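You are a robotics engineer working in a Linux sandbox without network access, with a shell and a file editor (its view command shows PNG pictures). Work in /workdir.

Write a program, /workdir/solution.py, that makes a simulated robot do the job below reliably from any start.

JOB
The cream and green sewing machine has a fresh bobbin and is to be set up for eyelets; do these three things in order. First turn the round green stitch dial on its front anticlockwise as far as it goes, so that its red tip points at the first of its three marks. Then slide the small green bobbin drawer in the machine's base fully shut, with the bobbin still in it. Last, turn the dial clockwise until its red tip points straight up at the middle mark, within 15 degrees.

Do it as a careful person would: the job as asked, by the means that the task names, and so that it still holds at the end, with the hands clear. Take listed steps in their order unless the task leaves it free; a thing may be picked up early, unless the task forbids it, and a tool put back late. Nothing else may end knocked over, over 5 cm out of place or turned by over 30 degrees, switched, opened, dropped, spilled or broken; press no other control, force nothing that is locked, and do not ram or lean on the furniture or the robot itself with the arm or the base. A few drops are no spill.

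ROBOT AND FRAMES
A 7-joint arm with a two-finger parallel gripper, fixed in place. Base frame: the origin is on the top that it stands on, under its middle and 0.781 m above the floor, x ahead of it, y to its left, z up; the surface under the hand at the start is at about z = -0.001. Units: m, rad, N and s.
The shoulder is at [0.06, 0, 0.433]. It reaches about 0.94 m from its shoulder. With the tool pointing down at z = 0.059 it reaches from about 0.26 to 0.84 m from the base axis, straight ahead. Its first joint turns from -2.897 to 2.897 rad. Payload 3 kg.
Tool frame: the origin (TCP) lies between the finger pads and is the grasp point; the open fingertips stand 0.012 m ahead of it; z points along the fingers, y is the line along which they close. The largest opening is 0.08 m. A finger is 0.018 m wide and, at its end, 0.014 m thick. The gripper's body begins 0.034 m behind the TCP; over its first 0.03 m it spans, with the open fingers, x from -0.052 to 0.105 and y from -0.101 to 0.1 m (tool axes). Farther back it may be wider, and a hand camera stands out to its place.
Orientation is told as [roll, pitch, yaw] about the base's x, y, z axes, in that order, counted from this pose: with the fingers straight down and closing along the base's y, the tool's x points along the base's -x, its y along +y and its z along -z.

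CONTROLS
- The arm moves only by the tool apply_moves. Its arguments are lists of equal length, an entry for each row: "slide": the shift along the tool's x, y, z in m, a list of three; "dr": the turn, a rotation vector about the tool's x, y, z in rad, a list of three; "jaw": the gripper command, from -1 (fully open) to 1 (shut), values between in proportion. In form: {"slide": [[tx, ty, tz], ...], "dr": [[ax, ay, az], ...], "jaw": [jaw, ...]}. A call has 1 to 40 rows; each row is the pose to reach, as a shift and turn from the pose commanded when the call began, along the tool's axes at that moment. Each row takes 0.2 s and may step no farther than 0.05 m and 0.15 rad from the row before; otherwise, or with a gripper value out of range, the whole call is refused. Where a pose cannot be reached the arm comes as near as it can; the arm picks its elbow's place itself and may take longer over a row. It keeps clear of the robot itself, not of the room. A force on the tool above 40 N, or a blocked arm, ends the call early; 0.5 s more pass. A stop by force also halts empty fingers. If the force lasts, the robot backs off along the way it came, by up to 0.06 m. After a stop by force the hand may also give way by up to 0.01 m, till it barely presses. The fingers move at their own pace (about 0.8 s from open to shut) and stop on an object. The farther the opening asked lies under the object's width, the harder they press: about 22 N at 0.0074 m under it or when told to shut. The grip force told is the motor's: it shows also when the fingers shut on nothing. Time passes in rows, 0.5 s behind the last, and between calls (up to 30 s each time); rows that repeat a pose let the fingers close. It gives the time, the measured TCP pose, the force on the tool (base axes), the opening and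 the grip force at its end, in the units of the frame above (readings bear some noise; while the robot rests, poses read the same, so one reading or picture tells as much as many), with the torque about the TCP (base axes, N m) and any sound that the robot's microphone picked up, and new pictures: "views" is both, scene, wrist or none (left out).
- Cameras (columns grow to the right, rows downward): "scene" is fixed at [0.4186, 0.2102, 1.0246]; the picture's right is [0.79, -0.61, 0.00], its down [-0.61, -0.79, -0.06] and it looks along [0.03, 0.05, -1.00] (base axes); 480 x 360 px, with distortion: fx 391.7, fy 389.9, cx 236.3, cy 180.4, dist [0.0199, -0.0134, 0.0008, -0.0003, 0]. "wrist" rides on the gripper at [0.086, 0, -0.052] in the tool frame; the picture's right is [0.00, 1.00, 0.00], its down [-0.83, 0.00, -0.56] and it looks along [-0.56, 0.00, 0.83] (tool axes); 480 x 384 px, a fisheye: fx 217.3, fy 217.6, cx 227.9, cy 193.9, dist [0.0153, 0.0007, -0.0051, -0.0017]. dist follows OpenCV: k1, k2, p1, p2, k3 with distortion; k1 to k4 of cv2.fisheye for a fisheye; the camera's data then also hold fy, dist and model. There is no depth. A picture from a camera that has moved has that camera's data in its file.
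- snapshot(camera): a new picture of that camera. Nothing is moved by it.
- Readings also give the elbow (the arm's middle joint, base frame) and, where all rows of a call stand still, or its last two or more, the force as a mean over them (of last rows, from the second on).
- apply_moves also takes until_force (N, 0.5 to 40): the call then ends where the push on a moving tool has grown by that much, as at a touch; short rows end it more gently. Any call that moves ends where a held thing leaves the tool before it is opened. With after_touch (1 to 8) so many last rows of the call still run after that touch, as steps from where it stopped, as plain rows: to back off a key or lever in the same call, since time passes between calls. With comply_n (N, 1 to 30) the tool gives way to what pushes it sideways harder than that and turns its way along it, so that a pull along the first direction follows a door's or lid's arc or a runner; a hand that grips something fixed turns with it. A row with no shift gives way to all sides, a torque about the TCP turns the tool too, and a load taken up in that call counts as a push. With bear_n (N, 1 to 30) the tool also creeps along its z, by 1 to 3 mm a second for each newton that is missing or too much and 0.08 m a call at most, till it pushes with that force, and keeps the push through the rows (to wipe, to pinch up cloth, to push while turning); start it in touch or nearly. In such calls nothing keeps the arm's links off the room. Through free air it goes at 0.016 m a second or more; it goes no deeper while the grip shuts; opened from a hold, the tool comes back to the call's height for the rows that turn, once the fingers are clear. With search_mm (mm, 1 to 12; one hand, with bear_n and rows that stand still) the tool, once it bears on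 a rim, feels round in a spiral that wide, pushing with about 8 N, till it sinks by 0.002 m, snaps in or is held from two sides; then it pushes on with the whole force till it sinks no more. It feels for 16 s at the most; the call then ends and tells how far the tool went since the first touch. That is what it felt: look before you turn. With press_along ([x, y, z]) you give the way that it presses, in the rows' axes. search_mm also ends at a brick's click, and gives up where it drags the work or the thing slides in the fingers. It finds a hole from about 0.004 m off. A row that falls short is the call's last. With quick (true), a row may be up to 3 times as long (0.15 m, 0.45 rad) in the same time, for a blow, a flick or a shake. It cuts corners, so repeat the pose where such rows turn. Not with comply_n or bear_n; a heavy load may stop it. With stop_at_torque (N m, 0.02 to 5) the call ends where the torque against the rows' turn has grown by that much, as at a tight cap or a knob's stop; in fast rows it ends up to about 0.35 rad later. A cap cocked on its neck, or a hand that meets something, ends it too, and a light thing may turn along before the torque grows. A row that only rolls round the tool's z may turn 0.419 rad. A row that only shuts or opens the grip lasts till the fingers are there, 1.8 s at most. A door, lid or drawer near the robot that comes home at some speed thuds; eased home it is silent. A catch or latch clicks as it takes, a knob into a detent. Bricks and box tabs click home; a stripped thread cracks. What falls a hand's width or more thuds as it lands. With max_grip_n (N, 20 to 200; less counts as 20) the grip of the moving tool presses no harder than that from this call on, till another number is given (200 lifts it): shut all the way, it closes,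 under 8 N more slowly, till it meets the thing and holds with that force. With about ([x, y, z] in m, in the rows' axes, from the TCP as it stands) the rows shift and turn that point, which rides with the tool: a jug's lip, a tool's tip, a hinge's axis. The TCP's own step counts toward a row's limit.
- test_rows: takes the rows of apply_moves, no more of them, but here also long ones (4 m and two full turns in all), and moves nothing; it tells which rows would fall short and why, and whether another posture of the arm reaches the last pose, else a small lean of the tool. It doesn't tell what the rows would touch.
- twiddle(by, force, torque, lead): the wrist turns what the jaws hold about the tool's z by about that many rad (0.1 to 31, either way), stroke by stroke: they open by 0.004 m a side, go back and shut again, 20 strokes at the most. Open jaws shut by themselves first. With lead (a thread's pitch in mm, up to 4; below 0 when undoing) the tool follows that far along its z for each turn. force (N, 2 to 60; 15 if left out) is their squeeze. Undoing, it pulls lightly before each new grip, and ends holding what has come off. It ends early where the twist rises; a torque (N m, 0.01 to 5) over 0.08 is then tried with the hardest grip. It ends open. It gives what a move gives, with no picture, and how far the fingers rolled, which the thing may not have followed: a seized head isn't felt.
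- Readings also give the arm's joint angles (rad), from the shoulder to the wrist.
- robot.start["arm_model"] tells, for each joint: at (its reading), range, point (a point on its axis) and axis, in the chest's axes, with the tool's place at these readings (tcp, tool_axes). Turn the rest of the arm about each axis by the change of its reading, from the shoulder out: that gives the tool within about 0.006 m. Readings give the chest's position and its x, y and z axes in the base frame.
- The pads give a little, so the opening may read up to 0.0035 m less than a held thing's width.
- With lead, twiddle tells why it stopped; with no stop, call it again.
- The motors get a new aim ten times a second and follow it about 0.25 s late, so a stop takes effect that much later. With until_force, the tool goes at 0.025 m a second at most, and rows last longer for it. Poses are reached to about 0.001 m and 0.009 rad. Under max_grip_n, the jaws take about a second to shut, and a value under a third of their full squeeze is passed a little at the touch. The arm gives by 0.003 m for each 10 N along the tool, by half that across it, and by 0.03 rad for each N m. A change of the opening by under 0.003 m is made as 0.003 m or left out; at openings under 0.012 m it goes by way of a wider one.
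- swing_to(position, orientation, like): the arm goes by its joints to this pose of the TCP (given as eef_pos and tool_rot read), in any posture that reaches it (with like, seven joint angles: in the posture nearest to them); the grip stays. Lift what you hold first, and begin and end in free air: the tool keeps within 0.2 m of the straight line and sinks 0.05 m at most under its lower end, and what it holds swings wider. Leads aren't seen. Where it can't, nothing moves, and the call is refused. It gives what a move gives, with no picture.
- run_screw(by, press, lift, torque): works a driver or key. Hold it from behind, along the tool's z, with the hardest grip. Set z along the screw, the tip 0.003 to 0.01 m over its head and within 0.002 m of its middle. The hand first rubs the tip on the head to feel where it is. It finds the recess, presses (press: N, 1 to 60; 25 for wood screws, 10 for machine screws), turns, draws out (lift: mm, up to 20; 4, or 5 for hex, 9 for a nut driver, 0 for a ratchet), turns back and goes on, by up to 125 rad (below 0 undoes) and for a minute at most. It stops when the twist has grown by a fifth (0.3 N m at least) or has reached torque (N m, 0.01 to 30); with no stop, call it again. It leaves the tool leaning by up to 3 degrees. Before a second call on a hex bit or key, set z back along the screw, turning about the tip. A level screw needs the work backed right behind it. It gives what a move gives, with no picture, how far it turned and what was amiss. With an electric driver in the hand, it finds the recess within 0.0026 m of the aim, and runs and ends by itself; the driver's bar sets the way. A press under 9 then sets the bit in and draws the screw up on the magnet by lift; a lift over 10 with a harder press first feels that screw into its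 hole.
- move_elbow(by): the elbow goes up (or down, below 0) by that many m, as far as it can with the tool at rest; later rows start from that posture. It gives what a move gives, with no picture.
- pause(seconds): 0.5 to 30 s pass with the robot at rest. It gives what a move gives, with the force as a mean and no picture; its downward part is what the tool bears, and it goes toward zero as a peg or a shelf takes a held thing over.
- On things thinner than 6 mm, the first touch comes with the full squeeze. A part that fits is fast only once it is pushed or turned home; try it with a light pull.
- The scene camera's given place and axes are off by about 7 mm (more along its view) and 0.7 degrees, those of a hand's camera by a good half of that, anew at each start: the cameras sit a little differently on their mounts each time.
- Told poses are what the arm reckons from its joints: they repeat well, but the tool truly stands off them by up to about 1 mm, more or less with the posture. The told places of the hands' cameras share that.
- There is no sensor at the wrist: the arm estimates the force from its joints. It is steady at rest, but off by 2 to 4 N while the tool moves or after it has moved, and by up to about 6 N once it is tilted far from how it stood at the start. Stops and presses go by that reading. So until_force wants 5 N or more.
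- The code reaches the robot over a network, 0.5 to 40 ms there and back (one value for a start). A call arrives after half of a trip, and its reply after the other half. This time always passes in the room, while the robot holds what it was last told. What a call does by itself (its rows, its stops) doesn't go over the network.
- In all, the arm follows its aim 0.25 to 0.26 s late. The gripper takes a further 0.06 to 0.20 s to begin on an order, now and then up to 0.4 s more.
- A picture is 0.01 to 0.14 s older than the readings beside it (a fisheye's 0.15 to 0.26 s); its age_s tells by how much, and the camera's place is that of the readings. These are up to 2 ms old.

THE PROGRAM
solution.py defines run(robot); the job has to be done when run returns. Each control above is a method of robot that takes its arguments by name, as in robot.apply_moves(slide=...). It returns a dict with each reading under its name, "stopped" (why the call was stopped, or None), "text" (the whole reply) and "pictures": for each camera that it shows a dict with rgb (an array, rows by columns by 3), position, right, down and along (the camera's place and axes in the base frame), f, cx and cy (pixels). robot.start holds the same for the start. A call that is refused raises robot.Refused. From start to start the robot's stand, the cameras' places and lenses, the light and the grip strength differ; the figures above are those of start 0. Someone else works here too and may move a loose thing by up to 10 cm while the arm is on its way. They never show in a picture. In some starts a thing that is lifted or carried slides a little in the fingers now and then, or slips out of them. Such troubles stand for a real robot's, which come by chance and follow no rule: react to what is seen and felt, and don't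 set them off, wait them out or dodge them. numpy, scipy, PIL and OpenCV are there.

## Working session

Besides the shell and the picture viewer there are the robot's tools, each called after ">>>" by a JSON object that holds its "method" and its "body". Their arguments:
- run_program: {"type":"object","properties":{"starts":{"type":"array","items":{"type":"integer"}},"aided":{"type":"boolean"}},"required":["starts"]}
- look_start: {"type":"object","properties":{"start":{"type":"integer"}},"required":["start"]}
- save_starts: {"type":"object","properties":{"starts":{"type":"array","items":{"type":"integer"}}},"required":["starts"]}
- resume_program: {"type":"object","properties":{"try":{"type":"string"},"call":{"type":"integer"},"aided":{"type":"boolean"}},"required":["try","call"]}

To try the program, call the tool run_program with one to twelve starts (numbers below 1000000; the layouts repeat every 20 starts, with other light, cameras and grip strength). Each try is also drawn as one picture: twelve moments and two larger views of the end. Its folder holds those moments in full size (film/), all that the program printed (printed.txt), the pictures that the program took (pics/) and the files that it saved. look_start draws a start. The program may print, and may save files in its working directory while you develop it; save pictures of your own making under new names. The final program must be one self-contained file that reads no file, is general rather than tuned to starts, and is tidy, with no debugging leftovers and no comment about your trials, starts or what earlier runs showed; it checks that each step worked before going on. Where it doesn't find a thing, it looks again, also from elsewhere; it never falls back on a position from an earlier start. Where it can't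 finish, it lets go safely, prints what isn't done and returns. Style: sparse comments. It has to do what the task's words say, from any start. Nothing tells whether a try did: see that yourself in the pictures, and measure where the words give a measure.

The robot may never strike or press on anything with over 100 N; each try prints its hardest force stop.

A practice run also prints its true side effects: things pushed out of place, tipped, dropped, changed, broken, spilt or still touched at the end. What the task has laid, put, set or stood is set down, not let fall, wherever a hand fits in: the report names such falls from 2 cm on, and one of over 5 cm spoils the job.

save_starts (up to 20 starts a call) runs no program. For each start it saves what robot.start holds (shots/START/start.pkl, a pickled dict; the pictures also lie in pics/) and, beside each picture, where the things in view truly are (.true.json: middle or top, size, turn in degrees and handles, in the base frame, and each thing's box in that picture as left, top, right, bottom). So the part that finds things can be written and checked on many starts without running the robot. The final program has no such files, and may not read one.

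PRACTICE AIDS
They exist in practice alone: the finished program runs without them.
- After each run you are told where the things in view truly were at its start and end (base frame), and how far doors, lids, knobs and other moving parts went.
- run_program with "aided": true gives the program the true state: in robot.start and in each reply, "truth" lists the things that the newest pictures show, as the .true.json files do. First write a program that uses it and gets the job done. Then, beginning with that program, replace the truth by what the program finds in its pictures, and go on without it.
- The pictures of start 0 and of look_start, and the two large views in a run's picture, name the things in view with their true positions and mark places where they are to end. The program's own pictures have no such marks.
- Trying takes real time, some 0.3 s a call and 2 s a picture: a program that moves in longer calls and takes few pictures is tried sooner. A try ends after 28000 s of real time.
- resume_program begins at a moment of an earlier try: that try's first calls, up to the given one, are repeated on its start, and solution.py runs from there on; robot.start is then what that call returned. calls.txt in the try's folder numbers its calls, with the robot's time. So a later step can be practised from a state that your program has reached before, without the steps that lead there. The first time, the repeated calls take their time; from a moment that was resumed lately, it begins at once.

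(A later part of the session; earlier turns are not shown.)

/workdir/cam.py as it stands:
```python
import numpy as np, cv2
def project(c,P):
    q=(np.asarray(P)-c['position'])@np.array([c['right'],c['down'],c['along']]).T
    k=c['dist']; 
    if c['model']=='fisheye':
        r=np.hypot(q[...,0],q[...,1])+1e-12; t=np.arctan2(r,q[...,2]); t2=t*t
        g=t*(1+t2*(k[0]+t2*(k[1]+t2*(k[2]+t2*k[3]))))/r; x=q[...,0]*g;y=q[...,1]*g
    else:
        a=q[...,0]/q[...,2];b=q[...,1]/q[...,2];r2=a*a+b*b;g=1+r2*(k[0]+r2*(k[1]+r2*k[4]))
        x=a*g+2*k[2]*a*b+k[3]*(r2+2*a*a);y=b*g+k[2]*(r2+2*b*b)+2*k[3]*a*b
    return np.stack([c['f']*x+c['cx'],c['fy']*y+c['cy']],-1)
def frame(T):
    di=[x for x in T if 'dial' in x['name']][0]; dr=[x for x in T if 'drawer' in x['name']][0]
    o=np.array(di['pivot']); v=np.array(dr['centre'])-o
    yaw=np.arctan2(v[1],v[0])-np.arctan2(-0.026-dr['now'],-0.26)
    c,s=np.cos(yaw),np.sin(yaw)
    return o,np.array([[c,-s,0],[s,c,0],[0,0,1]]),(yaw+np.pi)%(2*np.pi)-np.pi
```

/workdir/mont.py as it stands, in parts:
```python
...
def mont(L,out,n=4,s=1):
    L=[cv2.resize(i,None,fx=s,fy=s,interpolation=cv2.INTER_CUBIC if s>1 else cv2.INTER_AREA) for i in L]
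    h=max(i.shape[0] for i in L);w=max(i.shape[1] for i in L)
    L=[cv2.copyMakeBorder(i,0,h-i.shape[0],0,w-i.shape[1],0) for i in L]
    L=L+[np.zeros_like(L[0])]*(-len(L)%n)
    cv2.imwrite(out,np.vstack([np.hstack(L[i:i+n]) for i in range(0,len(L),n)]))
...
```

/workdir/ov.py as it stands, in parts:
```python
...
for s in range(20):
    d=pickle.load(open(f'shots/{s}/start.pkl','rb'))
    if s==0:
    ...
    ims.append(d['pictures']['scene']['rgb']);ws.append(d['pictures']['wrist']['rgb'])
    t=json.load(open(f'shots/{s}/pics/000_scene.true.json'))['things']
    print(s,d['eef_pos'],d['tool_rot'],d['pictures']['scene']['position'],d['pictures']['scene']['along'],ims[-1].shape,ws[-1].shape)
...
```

View /workdir/pics/m.png

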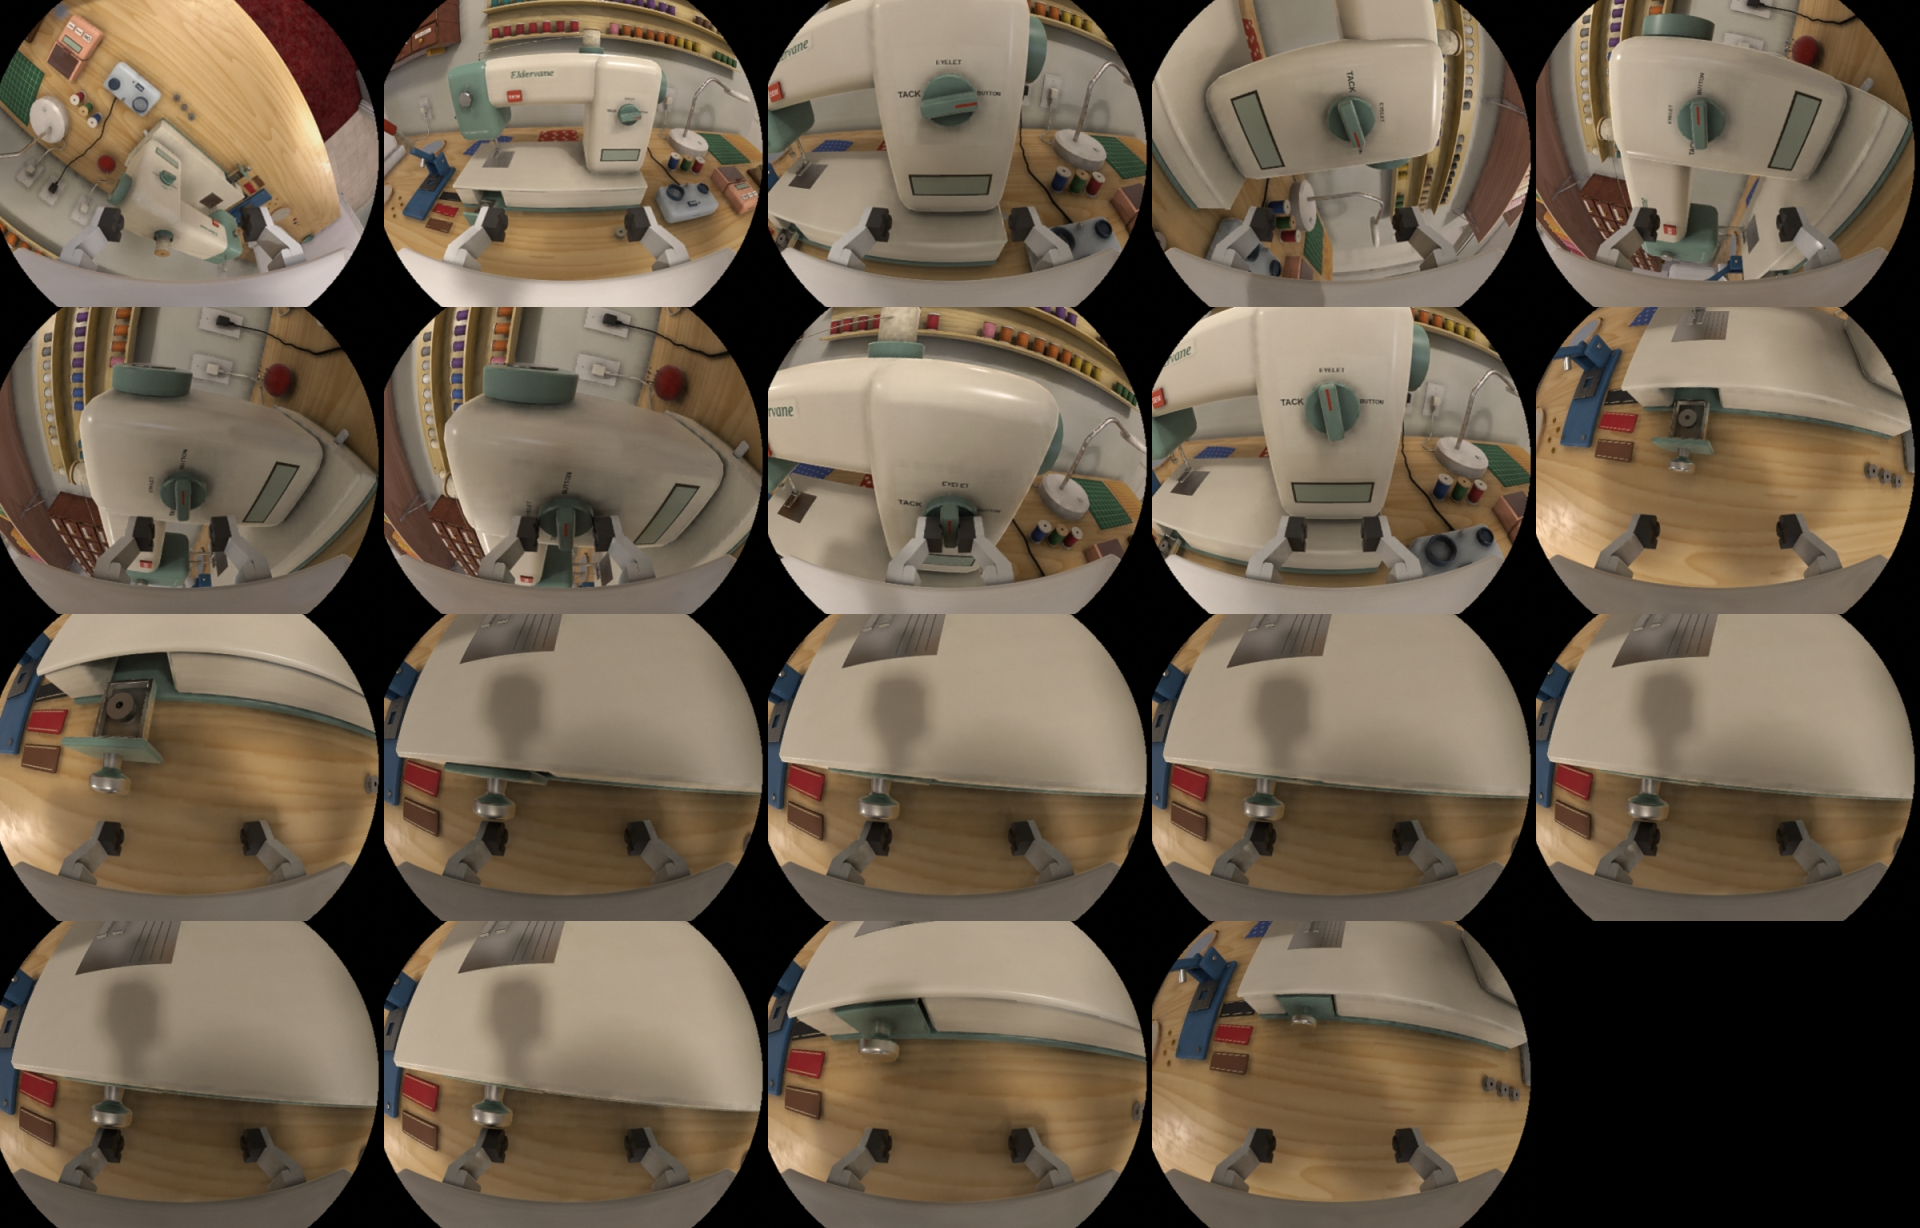

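```bash
cd /workdir; cat > base.py <<'E'
import numpy as np, cv2, pickle
from scipy.spatial.transform import Rotation as Rot
np.set_printoptions(precision=4,suppress=True,linewidth=200)
R_DOWN=np.diag([-1.,1,-1])
def unit(v):
    v=np.asarray(v,float); return v/np.linalg.norm(v)
def axes(z,x):
    z=unit(z); x=unit(x-np.dot(x,z)*z); return np.column_stack([x,np.cross(z,x),z])
def rz(a): return Rot.from_rotvec([0,0,a]).as_matrix()
LOG=[]
class Arm:
    def __init__(s,robot):
        s.robot=robot; s.take(robot.start); s.jaw=-1; s.cp,s.cR=s.p,s.R
    def take(s,r):
        s.r=r; s.p=np.array(r['eef_pos']); s.R=Rot.from_euler('xyz',r['tool_rot']).as_matrix()@R_DOWN; return r
    def move(s,p=None,R=None,jaw=None,step=0.03,turn=0.12,hold=0,free=True,**kw):
        R=s.cR if R is None else R
        p=s.cp if p is None else p
        if jaw is not None: s.jaw=jaw
        d=s.cR.T@(p-s.cp); w=Rot.from_matrix(s.cR.T@R).as_rotvec()
        n=min(40,max(1,int(np.ceil(max(np.linalg.norm(d)/step,np.linalg.norm(w)/turn)))))
        f=([(i+1)/n for i in range(n)]+[1]*hold)[:40]
        r=s.take(s.robot.apply_moves(slide=[(d*k).tolist() for k in f],dr=[(w*k).tolist() for k in f],jaw=[s.jaw]*len(f),**kw))
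        k=1 if r['stopped'] else .3*free
        s.cp=p+k*(s.p-p); s.cR=R@Rot.from_rotvec(k*Rot.from_matrix(R.T@s.R).as_rotvec()).as_matrix()
        LOG.append(' '.join(map(str,('mv',r['t'],s.M.T@(s.p-s.o),s.M.T@(s.p-p),Rot.from_matrix(s.R.T@R).as_rotvec().round(3),(s.M.T@r['ft_force']).round(1),(s.M.T@r['moment']).round(2),r['grip_width'],r['grip_force'],r.get('heard'),r['joint angles'],r['stopped']))))
        return r
E
(cat base.py; cat cam.py) > solution.py; cat >> solution.py <<'E'
def run(robot):
    a=Arm(robot)
    o,M,_=frame(robot.start['truth']); a.o,a.M=o,M
    W=lambda *p:o+M@np.array(p)
    F=lambda d:M@axes([0,1,0],np.array([0,0,1.]))@rz(np.radians(d))
    log=[]
    def shot(n):
        r=robot.snapshot(camera='wrist'); r['p']=a.p; r['R']=a.R; log.append((n,r))
        LOG.append(n+str([(x['name'][-6:],x['now']) for x in r['truth'] if 'dial' in x['name'] or 'drawer' in x['name']]))
    a.move(np.r_[a.p[:2],max(a.p[2],0.40)])
    a.move(W(0.05,-0.25,0.2),M@axes([0,0,-1],np.array([1,.5,0])))
    a.move(W(-0.1,-0.22,0.0),F(0)); shot('far')
    a.move(W(-0.03,-0.07,-0.06)); shot('up')
    a.move(W(0.04,-0.07,-0.02),F(-80)); shot('left')
    a.move(W(-0.04,-0.07,-0.02),F(80)); shot('right')
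    a.move(W(0,-0.045,0),F(80),jaw=0.3); shot('pre')
    G=W(0,-0.0235,0)
    a.move(G,F(80),until_force=8)
    a.move(jaw=1,free=False,max_grip_n=25)
    a.move(G,F(-70),turn=0.1,free=False,stop_at_torque=1.0)
    a.move(G,F(-92),turn=0.02,free=False,stop_at_torque=0.5)
    print('stop at',np.degrees(Rot.from_matrix(F(0).T@a.R).as_rotvec()))
    a.move(jaw=0.3)
    a.move(W(0,-0.06,0))
    a.move(W(-0.03,-0.07,-0.06),F(0),jaw=-1); shot('up2')
    e=np.radians(48)
    Rm=rz(np.radians(6))@Rot.from_rotvec([0,np.radians(5),0]).as_matrix()@axes([0,np.cos(e),-np.sin(e)],np.array([0,0,1.]))
    P=lambda y,z=0:W(*(np.array([-.26,y,-.162+z])-Rm@[.009,-.047,.012]))
    a.move(P(-.17,.06),M@Rm); shot('dr0')
    a.move(P(-.14),M@Rm); shot('dr1')
    a.move(P(-.068),M@Rm,until_force=14,step=.004,free=False)
    a.move(P(-.048),M@Rm,until_force=10,step=.001,free=False)
    print('home at',M.T@(a.p+a.R@[.009,-.047,.012]-o),a.r.get('heard'))
    a.move(P(-.14),M@Rm); shot('dr2')
    a.move(P(-.17,.06),M@Rm); shot('dr3')
    a.move(W(-0.03,-0.07,-0.06),F(0)); shot('up3')
    a.move(W(0,-0.045,0),F(-80),jaw=0.3); shot('pre2')
    a.move(G,F(-80),until_force=8)
    a.move(jaw=1,free=False)
    a.move(G,F(0),turn=0.1,free=False,stop_at_torque=1.0)
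    a.move(jaw=0.3)
    a.move(W(0,-0.06,0))
    a.move(W(-0.03,-0.07,-0.06),F(0),jaw=-1); shot('up4')
    pickle.dump((robot.start,log),open('log.pkl','wb')); open('log.txt','w').write('\n'.join(LOG))
E
cp solution.py aided.py
```

```text
(no output)
```

>>> {"method": "run_program", "body": {"starts": [1,6,29,20,18,15], "aided": true}}

```text
start 1: the program ran to its end; ended at 67 s after 41 calls; force stops 0; side effects: none; picture: runs/005_start1/film.png
truly, at the start (base frame, m): sewing machine stitch dial middle [0.211, 0.572, 0.197], turned to 160.0 degrees (shut 0.0, open 160.0); bobbin case drawer middle [0.116, 0.825, 0.031], slid to 0.0556 (shut 0.0, open 0.06); hand wheel middle [0.285, 0.508, 0.237], turned to -0.0 degrees (shut 0.0, open 360.0); thread spool middle [0.275, 0.633, 0.31], turned -68.0 degrees; thread spool middle [0.333, 0.324, 0.02], turned -59.0 degrees; thread spool middle [0.342, 0.367, 0.02], turned 20.0 degrees; thread spool middle [0.325, 0.281, 0.02], turned 132.0 degrees; winder spindle middle [0.206, 0.346, 0.04], turned to 0.0 degrees (shut 0.0, open 360.0); magnifier lamp middle [0.494, 0.127, 0.138], turned 5.0 degrees; magnifier lamp button middle [0.442, 0.201, 0.039], slid to -0.0 (shut 0.0, open 0.002); bobbin winder plug middle [0.633, 0.388, 0.127], turned -85.0 degrees; bobbin winder cord middle [0.455, 0.395, 0.011]; tape cover middle [0.262, 0.175, 0.039], turned to -0.0 degrees (shut 0.0, open 100.0); magnifier lamp plug middle [0.642, 0.278, 0.127], turned -85.0 degrees; bobbin winder start key middle [0.164, 0.402, 0.039], slid to -0.0 (shut 0.0, open 0.002); bobbin winder middle [0.19, 0.39, 0.023], turned -85.0 degrees
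truly, at the end (base frame, m): sewing machine stitch dial middle [0.212, 0.572, 0.197], turned to 80.0 degrees (shut 0.0, open 160.0); bobbin case drawer middle [0.171, 0.83, 0.031], slid to 0.0 (shut 0.0, open 0.06); empty bobbin middle [0.127, 0.565, 0.003], turned 95.0 degrees; empty bobbin middle [0.124, 0.53, 0.003], turned 95.0 degrees; sewing machine middle [0.262, 0.718, 0.148], turned -85.0 degrees; empty bobbin middle [0.121, 0.494, 0.003], turned 95.0 degrees; sewing machine power switch middle [0.25, 0.507, 0.033], turned to -0.0 degrees (shut 0.0, open 50.0); sewing machine start key middle [0.212, 0.753, 0.225], slid to -0.0 (shut 0.0, open 0.002); hand wheel middle [0.285, 0.508, 0.237], turned to 0.0 degrees (shut 0.0, open 360.0); thread spool middle [0.275, 0.633, 0.31], turned -68.0 degrees; bobbin winder start key middle [0.164, 0.402, 0.039], slid to -0.0 (shut 0.0, open 0.002); bobbin winder middle [0.19, 0.39, 0.023], turned -85.0 degrees; needle bar middle [0.252, 0.837, 0.139], slid to 0.0 (shut 0.0, open 0.024); winder spindle middle [0.206, 0.346, 0.04], turned to 0.0 degrees (shut 0.0, open 360.0); presser foot lifter middle [0.264, 0.875, 0.147], slid to 0.0 (shut 0.0, open 0.014); thread spool middle [0.342, 0.367, 0.02], turned 20.0 degrees
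truly, parts that move: sewing machine stitch dial turns from 0 (shut) to 160 (open) degrees: 160 at the start, -0 to 160 on the way, 80 at the end; bobbin case drawer slides from 0 (shut) to 60 (open) mm: 55.6 at the start, -0 to 55.6 on the way, 0 at the end; hand wheel turns from 0 (shut) to 360 (open) degrees: -0 at the start, -0 to -0 on the way, 0 at the end; winder spindle turns from 0 (shut) to 360 (open) degrees: 0 at the start, 0 to 0 on the way, 0 at the end; magnifier lamp button slides from 0 (shut) to 2 (open) mm: -0 at the start, -0 to -0 on the way, -0 at the end; tape cover turns from 0 (shut) to 100 (open) degrees: -0 at the start, -0 to -0 on the way, -0 at the end; bobbin winder start key slides from 0 (shut) to 2 (open) mm: -0 at the start, -0 to -0 on the way, -0 at the end; sewing machine power switch turns from 0 (shut) to 50 (open) degrees: -0 at the start, -0 to -0 on the way, -0 at the end
stop at [ -0.0804  -0.2161 -81.6345]
home at [-0.2604 -0.0611 -0.162 ] None

start 6: the program ran to its end; ended at 64 s after 41 calls; force stops 0; side effects: none; picture: runs/005_start6/film.png
truly, at the start (base frame, m): sewing machine stitch dial middle [0.519, -0.261, 0.197], turned to 160.0 degrees (shut 0.0, open 160.0); bobbin case drawer middle [0.784, -0.204, 0.031], slid to 0.06 (shut 0.0, open 0.06); thread spool middle [0.568, -0.333, 0.31], turned -167.0 degrees; hand wheel middle [0.443, -0.323, 0.237], turned to -0.0 degrees (shut 0.0, open 360.0); sewing machine start key middle [0.697, -0.291, 0.225], slid to -0.0 (shut 0.0, open 0.002)
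truly, at the end (base frame, m): sewing machine stitch dial middle [0.519, -0.261, 0.197], turned to 80.3 degrees (shut 0.0, open 160.0); bobbin case drawer middle [0.779, -0.264, 0.031], slid to 0.0 (shut 0.0, open 0.06); empty bobbin middle [0.526, -0.176, 0.003], turned -5.0 degrees; empty bobbin middle [0.491, -0.167, 0.003], turned -5.0 degrees; sewing machine middle [0.654, -0.335, 0.147], turned 175.0 degrees; empty bobbin middle [0.457, -0.159, 0.003], turned -5.0 degrees; sewing machine start key middle [0.697, -0.291, 0.225], slid to -0.0 (shut 0.0, open 0.002); hand wheel middle [0.443, -0.323, 0.237], turned to -0.0 degrees (shut 0.0, open 360.0); bobbin winder start key middle [0.358, -0.186, 0.038], slid to -0.0 (shut 0.0, open 0.002); thread spool middle [0.568, -0.333, 0.31], turned -167.0 degrees; bobbin winder middle [0.342, -0.21, 0.023], turned 175.0 degrees; needle bar middle [0.773, -0.344, 0.139], slid to -0.0 (shut 0.0, open 0.024); winder spindle middle [0.296, -0.218, 0.04], turned to 0.0 degrees (shut 0.0, open 360.0); presser foot lifter middle [0.808, -0.363, 0.147], slid to 0.0 (shut 0.0, open 0.014); thread spool middle [0.294, -0.355, 0.02], turned -80.0 degrees; pincushion middle [0.4, -0.485, 0.021], turned -5.0 degrees
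truly, parts that move: sewing machine stitch dial turns from 0 (shut) to 160 (open) degrees: 160 at the start, -0 to 160 on the way, 80.3 at the end; bobbin case drawer slides from 0 (shut) to 60 (open) mm: 60 at the start, -0 to 60 on the way, 0 at the end; hand wheel turns from 0 (shut) to 360 (open) degrees: -0 at the start, -0 to -0 on the way, -0 at the end; sewing machine start key slides from 0 (shut) to 2 (open) mm: -0 at the start, -0 to -0 on the way, -0 at the end; bobbin winder start key slides from 0 (shut) to 2 (open) mm: -0 at the start, -0 to -0 on the way, -0 at the end; sewing machine power switch turns from 0 (shut) to 50 (open) degrees: -0 at the start, -0 to -0 on the way, -0 at the end; presser foot lifter slides from 0 (shut) to 14 (open) mm: 0.2 at the start, 0 to 0.2 on the way, 0 at the end; needle bar slides from 0 (shut) to 24 (open) mm: 0.2 at the start, 0 to 0.2 on the way, -0 at the end
stop at [ -0.135    0.0631 -90.974 ]
home at [-0.2606 -0.0621 -0.1626] thud

start 29: the program ran to its end; ended at 67 s after 41 calls; force stops 0; side effects: none; picture: runs/005_start29/film.png
truly, at the start (base frame, m): sewing machine stitch dial middle [0.606, 0.245, 0.199], turned to 160.0 degrees (shut 0.0, open 160.0); bobbin case drawer middle [0.733, 0.484, 0.033], slid to 0.0572 (shut 0.0, open 0.06); hand wheel middle [0.606, 0.147, 0.239], turned to -0.0 degrees (shut 0.0, open 360.0); thread spool middle [0.674, -0.23, 0.38], turned 88.0 degrees; thread spool middle [0.694, 0.237, 0.312], turned -116.0 degrees; thread spool middle [0.644, -0.262, 0.38], turned -146.0 degrees; thread spool middle [0.614, -0.293, 0.38], turned 88.0 degrees; thread spool middle [0.581, -0.324, 0.38], turned 127.0 degrees; winder spindle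 middle [0.432, 0.101, 0.042], turned to 0.0 degrees (shut 0.0, open 360.0); thread spool middle [0.461, -0.032, 0.022], turned 83.0 degrees; thread spool middle [0.499, -0.01, 0.022], turned -108.0 degrees; tape cover middle [0.34, -0.053, 0.041], turned to -0.0 degrees (shut 0.0, open 100.0); thread spool middle [0.537, 0.012, 0.022], turned -29.0 degrees; bobbin winder start key middle [0.447, 0.169, 0.04], slid to -0.0 (shut 0.0, open 0.002); label maker power key middle [0.295, 0.037, 0.04], slid to -0.0 (shut 0.0, open 0.002); bobbin winder middle [0.455, 0.142, 0.025], turned -134.0 degrees
truly, at the end (base frame, m): sewing machine stitch dial middle [0.606, 0.245, 0.199], turned to 80.1 degrees (shut 0.0, open 160.0); bobbin case drawer middle [0.774, 0.444, 0.033], slid to 0.0 (shut 0.0, open 0.06); sewing machine middle [0.75, 0.303, 0.149], turned -134.0 degrees; sewing machine power switch middle [0.583, 0.173, 0.035], turned to -0.0 degrees (shut 0.0, open 50.0); sewing machine start key middle [0.743, 0.363, 0.227], slid to -0.0 (shut 0.0, open 0.002); hand wheel middle [0.606, 0.147, 0.239], turned to 0.0 degrees (shut 0.0, open 360.0); thread spool middle [0.694, 0.237, 0.312], turned -117.0 degrees; bobbin winder start key middle [0.447, 0.169, 0.04], slid to -0.0 (shut 0.0, open 0.002); bobbin winder middle [0.455, 0.142, 0.025], turned -134.0 degrees; needle bar middle [0.833, 0.388, 0.141], slid to -0.0 (shut 0.0, open 0.024); winder spindle middle [0.432, 0.101, 0.042], turned to 0.0 degrees (shut 0.0, open 360.0); presser foot lifter middle [0.869, 0.404, 0.149], slid to 0.0 (shut 0.0, open 0.014); thread spool middle [0.537, 0.012, 0.022], turned -29.0 degrees; pincushion middle [0.704, 0.011, 0.024], turned 46.0 degrees; thread spool middle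 [0.499, -0.01, 0.022], turned -108.0 degrees; leather tab middle [0.812, 0.582, 0.001], turned 44.0 degrees
truly, parts that move: sewing machine stitch dial turns from 0 (shut) to 160 (open) degrees: 160 at the start, -0 to 160 on the way, 80.1 at the end; bobbin case drawer slides from 0 (shut) to 60 (open) mm: 57.2 at the start, -0 to 57.2 on the way, 0 at the end; hand wheel turns from 0 (shut) to 360 (open) degrees: -0 at the start, -0 to -0 on the way, 0 at the end; winder spindle turns from 0 (shut) to 360 (open) degrees: 0 at the start, 0 to 0 on the way, 0 at the end; tape cover turns from 0 (shut) to 100 (open) degrees: -0 at the start, -0 to -0 on the way, -0 at the end; bobbin winder start key slides from 0 (shut) to 2 (open) mm: -0 at the start, -0 to -0 on the way, -0 at the end; label maker power key slides from 0 (shut) to 2 (open) mm: -0 at the start, -0 to -0 on the way, -0 at the end; sewing machine start key slides from 0 (shut) to 2 (open) mm: -0 at the start, -0 to -0 on the way, -0 at the end
stop at [ -0.156   -0.1229 -83.812 ]
home at [-0.2606 -0.0606 -0.1627] thud

start 20: the program ran to its end; ended at 67 s after 41 calls; force stops 0; side effects: none; picture: runs/005_start20/film.png
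truly, at the start (base frame, m): sewing machine stitch dial middle [0.533, 0.156, 0.199], turned to 160.0 degrees (shut 0.0, open 160.0); bobbin case drawer middle [0.675, 0.386, 0.033], slid to 0.0581 (shut 0.0, open 0.06); thread spool middle [0.635, -0.263, 0.38], turned 125.0 degrees; thread spool middle [0.602, -0.292, 0.38], turned 119.0 degrees; thread spool middle [0.671, -0.231, 0.38], turned -51.0 degrees; thread spool middle [0.567, -0.322, 0.38], turned 84.0 degrees; thread spool middle [0.704, -0.2, 0.38], turned 139.0 degrees; thread spool middle [0.535, -0.353, 0.38], turned -150.0 degrees; thread spool middle [0.735, -0.169, 0.38], turned 20.0 degrees; thread spool middle [0.503, -0.382, 0.38], turned 84.0 degrees; thread spool middle [0.468, -0.41, 0.38], turned 123.0 degrees; hand wheel middle [0.525, 0.058, 0.239], turned to -0.0 degrees (shut 0.0, open 360.0); thread spool middle [0.838, -0.082, 0.38], turned 123.0 degrees; thread spool middle [0.619, 0.142, 0.312], turned -120.0 degrees; bobbin winder plug middle [0.639, -0.292, 0.129], turned -138.0 degrees; magnifier lamp plug middle [0.557, -0.365, 0.129], turned -138.0 degrees
truly, at the end (base frame, m): sewing machine stitch dial middle [0.533, 0.156, 0.199], turned to 80.0 degrees (shut 0.0, open 160.0); bobbin case drawer middle [0.714, 0.343, 0.033], slid to 0.0 (shut 0.0, open 0.06); empty bobbin middle [0.476, 0.219, 0.005], turned 42.0 degrees; empty bobbin middle [0.446, 0.2, 0.005], turned 42.0 degrees; sewing machine middle [0.68, 0.203, 0.15], turned -138.0 degrees; empty bobbin middle [0.416, 0.181, 0.005], turned 42.0 degrees; sewing machine power switch middle [0.504, 0.086, 0.035], turned to -0.0 degrees (shut 0.0, open 50.0); sewing machine start key middle [0.677, 0.264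, 0.227], slid to -0.0 (shut 0.0, open 0.002); hand wheel middle [0.525, 0.058, 0.239], turned to 0.0 degrees (shut 0.0, open 360.0); thread spool middle [0.619, 0.142, 0.312], turned -120.0 degrees; bobbin winder start key middle [0.368, 0.091, 0.041], slid to -0.0 (shut 0.0, open 0.002); bobbin winder middle [0.374, 0.063, 0.025], turned -138.0 degrees; needle bar middle [0.768, 0.283, 0.141], slid to -0.0 (shut 0.0, open 0.024); winder spindle middle [0.349, 0.024, 0.042], turned to 0.0 degrees (shut 0.0, open 360.0); presser foot lifter middle [0.806, 0.296, 0.149], slid to 0.0 (shut 0.0, open 0.014); thread spool middle [0.447, -0.072, 0.022], turned -33.0 degrees
truly, parts that move: sewing machine stitch dial turns from 0 (shut) to 160 (open) degrees: 160 at the start, -0 to 160 on the way, 80 at the end; bobbin case drawer slides from 0 (shut) to 60 (open) mm: 58.1 at the start, -0 to 58.1 on the way, 0 at the end; hand wheel turns from 0 (shut) to 360 (open) degrees: -0 at the start, -0 to -0 on the way, 0 at the end; sewing machine start key slides from 0 (shut) to 2 (open) mm: -0 at the start, -0 to -0 on the way, -0 at the end; bobbin winder start key slides from 0 (shut) to 2 (open) mm: -0 at the start, -0 to -0 on the way, -0 at the end; sewing machine power switch turns from 0 (shut) to 50 (open) degrees: -0 at the start, -0 to -0 on the way, -0 at the end; winder spindle turns from 0 (shut) to 360 (open) degrees: 0 at the start, 0 to 0 on the way, 0 at the end; needle bar slides from 0 (shut) to 24 (open) mm: 0.2 at the start, 0 to 0.2 on the way, -0 at the end
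stop at [ -0.0287  -0.0078 -80.0878]
home at [-0.2607 -0.0624 -0.1628] thud

start 18: the program ran to its end; ended at 66 s after 41 calls; force stops 0; side effects: none; picture: runs/005_start18/film.png
truly, at the start (base frame, m): sewing machine stitch dial middle [0.57, 0.301, 0.195], turned to 160.0 degrees (shut 0.0, open 160.0); bobbin case drawer middle [0.677, 0.549, 0.029], slid to 0.0558 (shut 0.0, open 0.06); hand wheel middle [0.579, 0.203, 0.235], turned to -0.0 degrees (shut 0.0, open 360.0); thread spool middle [0.737, -0.097, 0.376], turned 134.0 degrees; thread spool middle [0.767, -0.06, 0.376], turned -42.0 degrees; thread spool middle [0.709, -0.131, 0.376], turned 128.0 degrees; thread spool middle [0.795, -0.024, 0.376], turned 148.0 degrees; thread spool middle [0.679, -0.166, 0.376], turned 93.0 degrees; thread spool middle [0.821, 0.012, 0.376], turned 29.0 degrees; thread spool middle [0.652, -0.202, 0.376], turned -141.0 degrees; thread spool middle [0.658, 0.3, 0.308], turned -112.0 degrees; thread spool middle [0.625, -0.235, 0.376], turned 93.0 degrees; thread spool middle [0.595, -0.269, 0.376], turned 132.0 degrees; thread spool middle [0.91, 0.113, 0.376], turned 132.0 degrees; bobbin winder plug middle [0.745, -0.125, 0.125], turned -129.0 degrees; thread spool middle [0.937, 0.151, 0.376], turned 97.0 degrees
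truly, at the end (base frame, m): sewing machine stitch dial middle [0.57, 0.301, 0.195], turned to 80.3 degrees (shut 0.0, open 160.0); bobbin case drawer middle [0.721, 0.514, 0.029], slid to 0.0 (shut 0.0, open 0.06); sewing machine middle [0.708, 0.37, 0.146], turned -129.0 degrees; sewing machine power switch middle [0.553, 0.227, 0.031], turned to -0.0 degrees (shut 0.0, open 50.0); sewing machine start key middle [0.697, 0.43, 0.223], slid to -0.0 (shut 0.0, open 0.002); hand wheel middle [0.579, 0.203, 0.235], turned to -0.0 degrees (shut 0.0, open 360.0); thread spool middle [0.658, 0.3, 0.308], turned -112.0 degrees; bobbin winder start key middle [0.418, 0.211, 0.037], slid to -0.0 (shut 0.0, open 0.002); bobbin winder middle [0.428, 0.184, 0.021], turned -129.0 degrees; needle bar middle [0.783, 0.463, 0.137], slid to 0.0 (shut 0.0, open 0.024); winder spindle middle [0.409, 0.142, 0.038], turned to 0.0 degrees (shut 0.0, open 360.0); presser foot lifter middle [0.818, 0.481, 0.145], slid to 0.0 (shut 0.0, open 0.014); thread spool middle [0.521, 0.062, 0.018], turned -24.0 degrees; pincushion middle [0.688, 0.076, 0.018], turned 51.0 degrees; thread spool middle [0.485, 0.037, 0.018], turned -103.0 degrees; thread spool middle [0.45, 0.012, 0.018], turned 88.0 degrees
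truly, parts that move: sewing machine stitch dial turns from 0 (shut) to 160 (open) degrees: 160 at the start, -0 to 160 on the way, 80.3 at the end; bobbin case drawer slides from 0 (shut) to 60 (open) mm: 55.8 at the start, -0 to 55.8 on the way, 0 at the end; hand wheel turns from 0 (shut) to 360 (open) degrees: -0 at the start, -0 to -0 on the way, -0 at the end; sewing machine start key slides from 0 (shut) to 2 (open) mm: -0 at the start, -0 to -0 on the way, -0 at the end; bobbin winder start key slides from 0 (shut) to 2 (open) mm: -0 at the start, -0 to -0 on the way, -0 at the end; sewing machine power switch turns from 0 (shut) to 50 (open) degrees: -0 at the start, -0 to -0 on the way, -0 at the end; winder spindle turns from 0 (shut) to 360 (open) degrees: 0 at the start, 0 to 0 on the way, 0 at the end; needle bar slides from 0 (shut) to 24 (open) mm: 0.2 at the start, 0 to 0.2 on the way, 0 at the end
stop at [ -0.1498   0.0505 -82.6089]
home at [-0.2606 -0.0614 -0.1631] thud

start 15: the program ran to its end; ended at 69 s after 41 calls; force stops 0; side effects: none; picture: runs/005_start15/film.png
truly, at the start (base frame, m): sewing machine stitch dial middle [0.554, 0.29, 0.191], turned to 160.0 degrees (shut 0.0, open 160.0); bobbin case drawer middle [0.66, 0.538, 0.025], slid to 0.0567 (shut 0.0, open 0.06); thread spool middle [0.608, -0.246, 0.372], turned 93.0 degrees; thread spool middle [0.578, -0.28, 0.372], turned 132.0 degrees; hand wheel middle [0.562, 0.191, 0.231], turned to -0.0 degrees (shut 0.0, open 360.0); magnifier lamp middle [0.447, -0.227, 0.132], turned -39.0 degrees; magnifier lamp plug middle [0.659, -0.222, 0.121], turned -129.0 degrees; magnifier lamp button middle [0.461, -0.138, 0.032], slid to -0.0 (shut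 0.0, open 0.002); bobbin winder plug middle [0.728, -0.136, 0.121], turned -129.0 degrees; thread spool middle [0.468, 0.026, 0.014], turned -103.0 degrees; thread spool middle [0.433, 0.001, 0.014], turned 88.0 degrees; thread spool middle [0.504, 0.051, 0.014], turned -24.0 degrees; thread spool middle [0.641, 0.289, 0.304], turned -112.0 degrees; bobbin winder cord middle [0.606, -0.007, 0.005]; tape cover middle [0.314, -0.031, 0.033], turned to -0.0 degrees (shut 0.0, open 100.0); winder spindle middle [0.392, 0.131, 0.034], turned to 0.0 degrees (shut 0.0, open 360.0)
truly, at the end (base frame, m): sewing machine stitch dial middle [0.554, 0.29, 0.191], turned to 80.2 degrees (shut 0.0, open 160.0); bobbin case drawer middle [0.704, 0.503, 0.025], slid to 0.0 (shut 0.0, open 0.06); empty bobbin middle [0.488, 0.343, -0.003], turned 51.0 degrees; sewing machine middle [0.691, 0.359, 0.141], turned -129.0 degrees; sewing machine start key middle [0.68, 0.419, 0.219], slid to -0.0 (shut 0.0, open 0.002); hand wheel middle [0.562, 0.191, 0.231], turned to 0.0 degrees (shut 0.0, open 360.0); thread spool middle [0.641, 0.289, 0.304], turned -112.0 degrees; bobbin winder start key middle [0.401, 0.2, 0.032], slid to -0.0 (shut 0.0, open 0.002); bobbin winder middle [0.411, 0.173, 0.017], turned -129.0 degrees; needle bar middle [0.767, 0.451, 0.133], slid to -0.0 (shut 0.0, open 0.024); winder spindle middle [0.392, 0.131, 0.034], turned to 0.0 degrees (shut 0.0, open 360.0); presser foot lifter middle [0.801, 0.47, 0.141], slid to 0.0 (shut 0.0, open 0.014); thread spool middle [0.504, 0.051, 0.014], turned -24.0 degrees; pincushion middle [0.671, 0.065, 0.014], turned 51.0 degrees; thread spool middle [0.468, 0.026, 0.014], turned -103.0 degrees; thread spool middle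 [0.433, 0.001, 0.014], turned 88.0 degrees
truly, parts that move: sewing machine stitch dial turns from 0 (shut) to 160 (open) degrees: 160 at the start, -0 to 160 on the way, 80.2 at the end; bobbin case drawer slides from 0 (shut) to 60 (open) mm: 56.7 at the start, -0 to 56.7 on the way, 0 at the end; hand wheel turns from 0 (shut) to 360 (open) degrees: -0 at the start, -0 to -0 on the way, 0 at the end; magnifier lamp button slides from 0 (shut) to 2 (open) mm: -0 at the start, -0 to -0 on the way, -0 at the end; tape cover turns from 0 (shut) to 100 (open) degrees: -0 at the start, -0 to -0 on the way, -0 at the end; winder spindle turns from 0 (shut) to 360 (open) degrees: 0 at the start, 0 to 0 on the way, 0 at the end; sewing machine start key slides from 0 (shut) to 2 (open) mm: -0 at the start, -0 to -0 on the way, -0 at the end; bobbin winder start key slides from 0 (shut) to 2 (open) mm: -0 at the start, -0 to -0 on the way, -0 at the end
stop at [  0.0275  -0.1355 -90.9739]
home at [-0.2602 -0.0627 -0.1623] None
```

```bash
cd /workdir; cut -c1-250 runs/005_start6/log.txt | sed -n '1,3p;11,17p;22,28p;34,40p'; echo; for s in 15 20 29 1; do sed -n '13,16p;25,26p' runs/005_start$s/log.txt | cut -c1-250; echo; done
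```

```text
mv 1.2 [ 0.0012 -0.2769  0.2367] [0. 0. 0.] [0. 0. 0.] [-0.   0.1 -0.1] [-0.01  0.01  0.  ] 0.08 0.1 None [0.014, -0.204, 0.0, 2.293, 0.0, 1.054, 0.014] None
mv 2.5 [ 0.0504 -0.2501  0.1999] [ 0.0004 -0.0001 -0.0001] [0.002 0.002 0.005] [-1.4 -0.8  1.3] [-0.02 -0.35  0.08] 0.08 0.0 None [0.035, -0.321, -0.07, 2.508, -0.024, 0.953, -0.407] None
mv 6.3 [-0.0998 -0.2189  0.0009] [0.0002 0.0011 0.0009] [ 0.001 -0.005 -0.   ] [-1.5 -2.8  3. ] [-0.18  0.2  -0.02] 0.08 0.1 None [0.333, 0.916, -0.077, 1.689, -1.225, 1.71, -0.524] None
mv 17.8 [ 0.0001 -0.0448  0.0003] [0.0001 0.0002 0.0003] [ 0.001  0.003 -0.002] [-1.7 -2.4  1.5] [-0.14 -0.06 -0.12] 0.0283 0.1 None [0.232, 0.705, -0.271, 2.171, -1.424, 1.431, 1.096] None
pre[('h dial', 160.0), ('drawer', 0.06)]
mv 19.2 [ 0.0008 -0.0234  0.0002] [0.0008 0.0001 0.0002] [ 0.001  0.003 -0.002] [-1.5 -4.6  2.3] [ 0.05  0.03 -0.18] 0.0283 0.0 None [0.208, 0.71, -0.295, 2.173, -1.459, 1.403, 1.101] None
mv 20.3 [ 0.0006 -0.0233  0.0005] [0.0003 0.0001 0.0004] [-0.001 -0.    -0.001] [-1.5 -4.8  3.9] [ 0.22  0.09 -0.19] 0.0098 20.0 None [0.208, 0.709, -0.295, 2.173, -1.459, 1.405, 1.101] None
mv 26.2 [-0.0018 -0.0233  0.0007] [-0.0018  0.0002  0.0007] [ 0.    -0.     0.004] [-6.8 -2.7  5.6] [-0.13  0.13 -0.16] 0.0099 20.5 click [0.171, 0.707, -0.258, 2.164, -1.473, 1.428, -1.524] None
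mv 31.5 [-0.0007 -0.0232  0.0003] [-0.0007  0.0003  0.0003] [ 0.002  0.001 -0.018] [-2.5 -3.6  3.1] [-0.23  0.47 -0.01] 0.0134 20.1 click [0.148, 0.703, -0.234, 2.166, -1.482, 1.442, -1.885] None
mv 32.4 [ 0.0002 -0.023   0.0003] [0.0002 0.0005 0.0003] [-0.004  0.001  0.002] [-0.2 -3.2  1.5] [ 0.01 -0.07 -0.01] 0.0285 0.1 None [0.147, 0.698, -0.234, 2.169, -1.484, 1.438, -1.902] None
dr0[('h dial', 0.0), ('drawer', 0.06)]
mv 39.9 [-0.2119 -0.1492 -0.1633] [-0.0002  0.0006 -0.0001] [ 0.003  0.003 -0.001] [-1.6 -1.8  0.5] [ 0.34 -0.06 -0.09] 0.08 0.0 None [-0.087, 1.121, 0.007, 1.421, -1.138, 0.815, -0.737] None
dr1[('h dial', 0.0), ('drawer', 0.06)]
mv 44.0 [-0.2119 -0.0796 -0.1634] [-0.0003 -0.0019 -0.0002] [-0.002  0.006  0.006] [-0.1 -6.2 -0.7] [ 0.29 -0.09  0.1 ] 0.08 0.1 None [-0.168, 1.127, -0.038, 1.415, -1.162, 0.728, -0.791] None
mv 48.2 [-0.2121 -0.0711 -0.1637] [-0.0005 -0.0134 -0.0005] [-0.009  0.003  0.012] [-1.1 -3.   0.4] [ 0.36 -0.22 -0.05] 0.08 0.0 thud [-0.173, 1.131, -0.049, 1.414, -1.171, 0.71, -0.798] stopped in row 18: the force on the tool changed by as much as 
mv 49.3 [-0.2114 -0.1495 -0.1639] [ 0.0003  0.0002 -0.0007] [ 0.008 -0.007 -0.009] [-1.  -1.6  1.7] [0.04 0.   0.  ] 0.08 0.0 None [-0.068, 1.126, -0.012, 1.415, -1.117, 0.817, -0.731] None
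dr2[('h dial', 0.0), ('drawer', -0.0)]
pre2[('h dial', 0.0), ('drawer', -0.0)]
mv 56.9 [ 0.0001 -0.024  -0.0006] [ 0.0001 -0.0005 -0.0006] [-0.     0.008 -0.001] [-1.8 -4.8  3.2] [-0.2   0.15 -0.11] 0.0278 0.1 None [0.195, 0.712, -0.281, 2.164, -1.452, 1.414, -1.696] None
mv 58.0 [ 0.0001 -0.0239  0.    ] [ 0.0001 -0.0002  0.0002] [ 0.002  0.005 -0.001] [-0.4 -4.5  6.2] [-0.18  0.17 -0.07] 0.0099 20.0 None [0.195, 0.712, -0.281, 2.164, -1.452, 1.415, -1.696] None
mv 61.4 [-0.0007 -0.024  -0.0004] [-0.0007 -0.0005 -0.0004] [ 0.     0.003 -0.002] [-3.9 -4.2  3.1] [-0.26 -0.14 -0.21] 0.0099 20.3 click [0.213, 0.714, -0.3, 2.166, -1.452, 1.4, -0.297] None
mv 62.5 [ 0.0003 -0.0238 -0.0004] [ 0.0003 -0.0003 -0.0004] [ 0.001  0.004 -0.003] [-0.7 -3.1  3.7] [-0.15 -0.12 -0.27] 0.0278 0.0 None [0.213, 0.712, -0.3, 2.169, -1.452, 1.4, -0.295] None
mv 63.4 [-0.0001 -0.0604  0.0004] [-0.0001 -0.0004  0.0004] [-0.     0.003 -0.002] [-1.6 -2.2  3.1] [-0.26 -0.   -0.15] 0.0278 0.0 None [0.257, 0.703, -0.262, 2.168, -1.391, 1.445, -0.307] None
mv 64.5 [-0.0297 -0.0703 -0.0603] [ 0.0003 -0.0003 -0.0003] [ 0.005 -0.002  0.   ] [ 0.5 -3.4  3.2] [-0.15 -0.08  0.07] 0.08 0.0 None [0.241, 0.918, -0.234, 1.963, -1.346, 1.449, -0.305] None

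mv 20.9 [-0.0005 -0.0233  0.    ] [-0.0005  0.0002  0.    ] [-0.003 -0.001 -0.004] [ 2.  -2.4 -4.8] [ 0.67 -0.08  0.26] 0.0274 0.1 None [0.925, 0.792, 0.007, 1.963, -1.534, 1.595, 1.014] None
mv 22.8 [-0.0002 -0.0235 -0.0008] [-0.0001 -0.0001 -0.0008] [0.007 0.    0.002] [-0.5 -1.9 -9.2] [ 0.97 -0.08  0.12] 0.0098 23.1 None [0.922, 0.787, 0.009, 1.967, -1.534, 1.587, 1.011] None
mv 28.7 [-0.0001 -0.0235 -0.0009] [-0.0001 -0.     -0.0009] [-0.001  0.001  0.007] [ 3.3 -1.7 -9.6] [0.7  0.17 0.08] 0.0099 23.3 click [0.916, 0.791, 0.016, 1.965, -1.536, 1.595, -1.614] None
mv 34.4 [-0.0013 -0.0233 -0.0004] [-0.0013  0.0002 -0.0004] [-0.002  0.001 -0.018] [  2.1  -2.6 -12.5] [0.84 0.63 0.32] 0.0134 23.1 click [0.916, 0.791, 0.017, 1.962, -1.536, 1.595, -1.976] None
mv 48.5 [-0.2115 -0.0806 -0.163 ] [ 0.0001 -0.0028  0.0002] [-0.003  0.004  0.006] [-3.2 -8.3 -3.6] [ 0.58 -0.27 -0.13] 0.0799 0.0 None [0.682, 1.342, 0.253, 1.047, -1.295, 0.963, -0.911] None
mv 52.4 [-0.2117 -0.0717 -0.1633] [-0.     -0.0139 -0.0001] [-0.009  0.01   0.012] [-1.3 -3.5 -2.7] [ 0.39  0.01 -0.12] 0.0799 0.4 None [0.67, 1.339, 0.246, 1.052, -1.297, 0.942, -0.922] stopped in row 17: the force on the tool changed by as much as 

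mv 21.0 [-0.0006 -0.0235  0.0004] [-0.0006 -0.      0.0004] [ 0.002 -0.002  0.005] [-1.6 -2.2  2. ] [-0.37  0.09 -0.31] 0.0283 0.1 None [1.035, 0.668, -0.25, 2.236, -1.426, 1.449, 1.122] None
mv 22.9 [-0.0006 -0.0235 -0.0005] [-0.0004 -0.     -0.0006] [ 0.002 -0.001  0.004] [-1.7 -0.7 -1.7] [-0.18 -0.04 -0.26] 0.0098 22.1 None [1.035, 0.67, -0.25, 2.236, -1.426, 1.447, 1.122] None
mv 28.8 [ 0.0006 -0.0234 -0.0006] [ 0.0006  0.0001 -0.0006] [0.    0.    0.002] [ 3.1 -1.8 -4.7] [-0.25 -0.13 -0.01] 0.0098 22.1 click [0.958, 0.66, -0.173, 2.238, -1.457, 1.492, -1.484] None
mv 31.9 [ 0.0005 -0.0234 -0.0005] [ 0.0005  0.0001 -0.0005] [ 0.     0.    -0.208] [-0.1 -1.4  0.6] [-0.28  0.05 -0.15] 0.0098 21.7 click [0.953, 0.66, -0.168, 2.238, -1.459, 1.494, -1.658] stopped in row 12: the torque grew by the amount asked; the 
mv 45.0 [-0.2122 -0.0805 -0.1633] [-0.0005 -0.0028 -0.0001] [-0.002  0.002  0.007] [-1.4 -4.4  0.2] [-0.01  0.11  0.06] 0.0801 0.0 None [0.648, 1.066, 0.003, 1.525, -1.237, 0.75, -0.698] None
mv 49.2 [-0.2122 -0.0712 -0.1639] [-0.0005 -0.0135 -0.0007] [-0.011  0.007  0.014] [-0.3 -1.8  0.5] [-0.06 -0.05 -0.09] 0.0801 0.2 thud [0.635, 1.066, -0.003, 1.527, -1.25, 0.728, -0.705] stopped in row 18: the force on the tool changed by as much as

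mv 20.7 [-0.0001 -0.0235 -0.0002] [-0.0001 -0.     -0.0002] [-0.003  0.002 -0.004] [ 1.3  0.3 -4.7] [ 0.68 -0.14  0.05] 0.0276 0.0 None [0.852, 0.805, -0.054, 1.909, -1.545, 1.543, 0.969] None
mv 22.5 [-0.0002 -0.0237  0.    ] [-0.0001 -0.0002  0.0001] [0.    0.002 0.003] [ 2.5  1.3 -4.8] [ 0.67 -0.07  0.17] 0.0099 21.7 None [0.852, 0.803, -0.052, 1.909, -1.545, 1.541, 0.963] None
mv 28.5 [-0.0002 -0.0237 -0.0001] [-0.0002 -0.0002 -0.0001] [0.001 0.003 0.005] [ 1.1  1.3 -5.2] [ 0.93 -0.09  0.09] 0.0099 21.8 click [0.846, 0.805, -0.047, 1.906, -1.541, 1.546, -1.66] None
mv 32.7 [-0.0005 -0.0236  0.    ] [-0.0005 -0.0001  0.    ] [ 0.     0.003 -0.143] [ 1.3  1.5 -5.2] [0.77 0.24 0.  ] 0.011 22.8 click [0.846, 0.805, -0.047, 1.904, -1.541, 1.546, -1.897] stopped in row 15: the torque grew by the amount asked; the com
mv 45.5 [-0.2122 -0.0797 -0.1636] [-0.0005 -0.002  -0.0004] [-0.003  0.001  0.007] [-0.8 -4.2 -2.2] [ 0.25 -0.12 -0.06] 0.0798 0.1 None [0.625, 1.419, 0.192, 0.876, -1.189, 0.956, -1.028] None
mv 49.9 [-0.2121 -0.0694 -0.1638] [-0.0004 -0.0117 -0.0006] [-0.01   0.007  0.014] [ 0.7 -1.9 -2.3] [ 0.25 -0.03  0.03] 0.0798 0.3 thud [0.611, 1.417, 0.185, 0.88, -1.19, 0.934, -1.042] stopped in row 19: the force on the tool changed by as much as w

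mv 21.7 [ 0.0003 -0.0229 -0.0004] [ 0.0003  0.0006 -0.0004] [ 0.    -0.003 -0.004] [ 1.  -3.8  0. ] [-0.34 -0.41  0.17] 0.0284 0.0 None [1.778, 0.812, -0.089, 1.902, -1.487, 1.539, 0.967] None
mv 23.2 [-0.0005 -0.0236 -0.0001] [-0.0005 -0.0002  0.    ] [ 0.    -0.002  0.001] [ 1.3 -3.5 -0.1] [-0.36 -0.49  0.25] 0.0101 20.6 None [1.778, 0.813, -0.089, 1.899, -1.487, 1.539, 0.962] None
mv 29.1 [ 0.0005 -0.0236 -0.0003] [ 0.0005 -0.0001 -0.0003] [-0.001  0.001  0.004] [ 6.2 -2.3 -1.3] [-0.29 -0.4   0.18] 0.0101 20.4 click [1.744, 0.808, -0.049, 1.904, -1.508, 1.56, -1.655] None
mv 32.4 [ 0.0002 -0.0236 -0.0002] [ 0.0002 -0.0001 -0.0002] [-0.002  0.003 -0.181] [ 3.2 -3.3 -1.3] [-0.29  0.03  0.23] 0.0104 21.5 click [1.738, 0.81, -0.044, 1.902, -1.508, 1.564, -1.855] stopped in row 12: the torque grew by the amount asked; the 
mv 45.0 [-0.2115 -0.0803 -0.1639] [ 0.0001 -0.0025 -0.0007] [-0.006  0.003  0.009] [ 0.7 -9.3 -0.1] [ 0.28 -0.06  0.08] 0.0799 0.0 None [1.497, 1.419, 0.216, 0.883, -1.21, 0.977, -1.005] None
mv 49.8 [-0.2119 -0.07   -0.1631] [-0.0003 -0.0123  0.0001] [-0.011  0.007  0.012] [ 0.  -5.2  0.9] [0.   0.04 0.23] 0.0799 0.0 None [1.482, 1.414, 0.211, 0.89, -1.21, 0.958, -1.016] stopped in row 21: the force on the tool changed by as much as was 
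```

```bash
cd /workdir; cat > z.py <<'E'
import pickle,json,glob,numpy as np,cv2
from cam import *; from mont import mont
def rect(c,P):
    uv=project(c,P).astype('f'); return cv2.remap(c['rgb'],uv[...,0],uv[...,1],cv2.INTER_CUBIC)[:,:,::-1]
def deco(im,x0,v0):
    im=cv2.convertScaleAbs(im,alpha=1.3)
    for i in range(0,im.shape[1],40):
        for j in range(0,im.shape[0],40): cv2.circle(im,(i,j),1,(255,0,255),-1)
        cv2.putText(im,str(round(x0*100+i*.05)),(i-8,12),0,.4,(0,0,0))
    for j in range(0,im.shape[0],40): cv2.putText(im,str(round(v0*100-j*.05)),(2,j+4),0,.4,(0,0,0))
    return im
X,V=np.meshgrid(-.36+np.arange(960)*.0005,-np.arange(640)*.0005)
A=[];B=[];C=[];D=[]
for s in range(40):
    o,M,_=frame(json.load(open(f'shots/{s}/pics/000_scene.true.json'))['things'])
    c=pickle.load(open(f'shots/{s}/start.pkl','rb'))['pictures']['scene']
    A.append(rect(c,o+np.stack([X,V+.16,X*0+.08],-1)@M.T)); B.append(rect(c,o+np.stack([X,V+.16,X*0-.135],-1)@M.T))
for f in glob.glob('runs/005*/log.pkl'):
    st,log=pickle.load(open(f,'rb')); o,M,_=frame(st['truth']); log=dict(log)
    C.append(rect(log['far']['pictures']['wrist'],o+np.stack([X,X*0+.005,V+.12],-1)@M.T))
    D.append(rect(log['dr3']['pictures']['wrist'],o+np.stack([X,X*0-.033,V+.1],-1)@M.T))
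m=lambda a:np.median(a,0).astype('u1')
mont([deco(m(A),-.36,.16),deco(m(B),-.36,.16),deco(m(C),-.36,.12),deco(m(D),-.36,.1)],'pics/m.png',2)
E
python z.py
```

```text
(no output)
```

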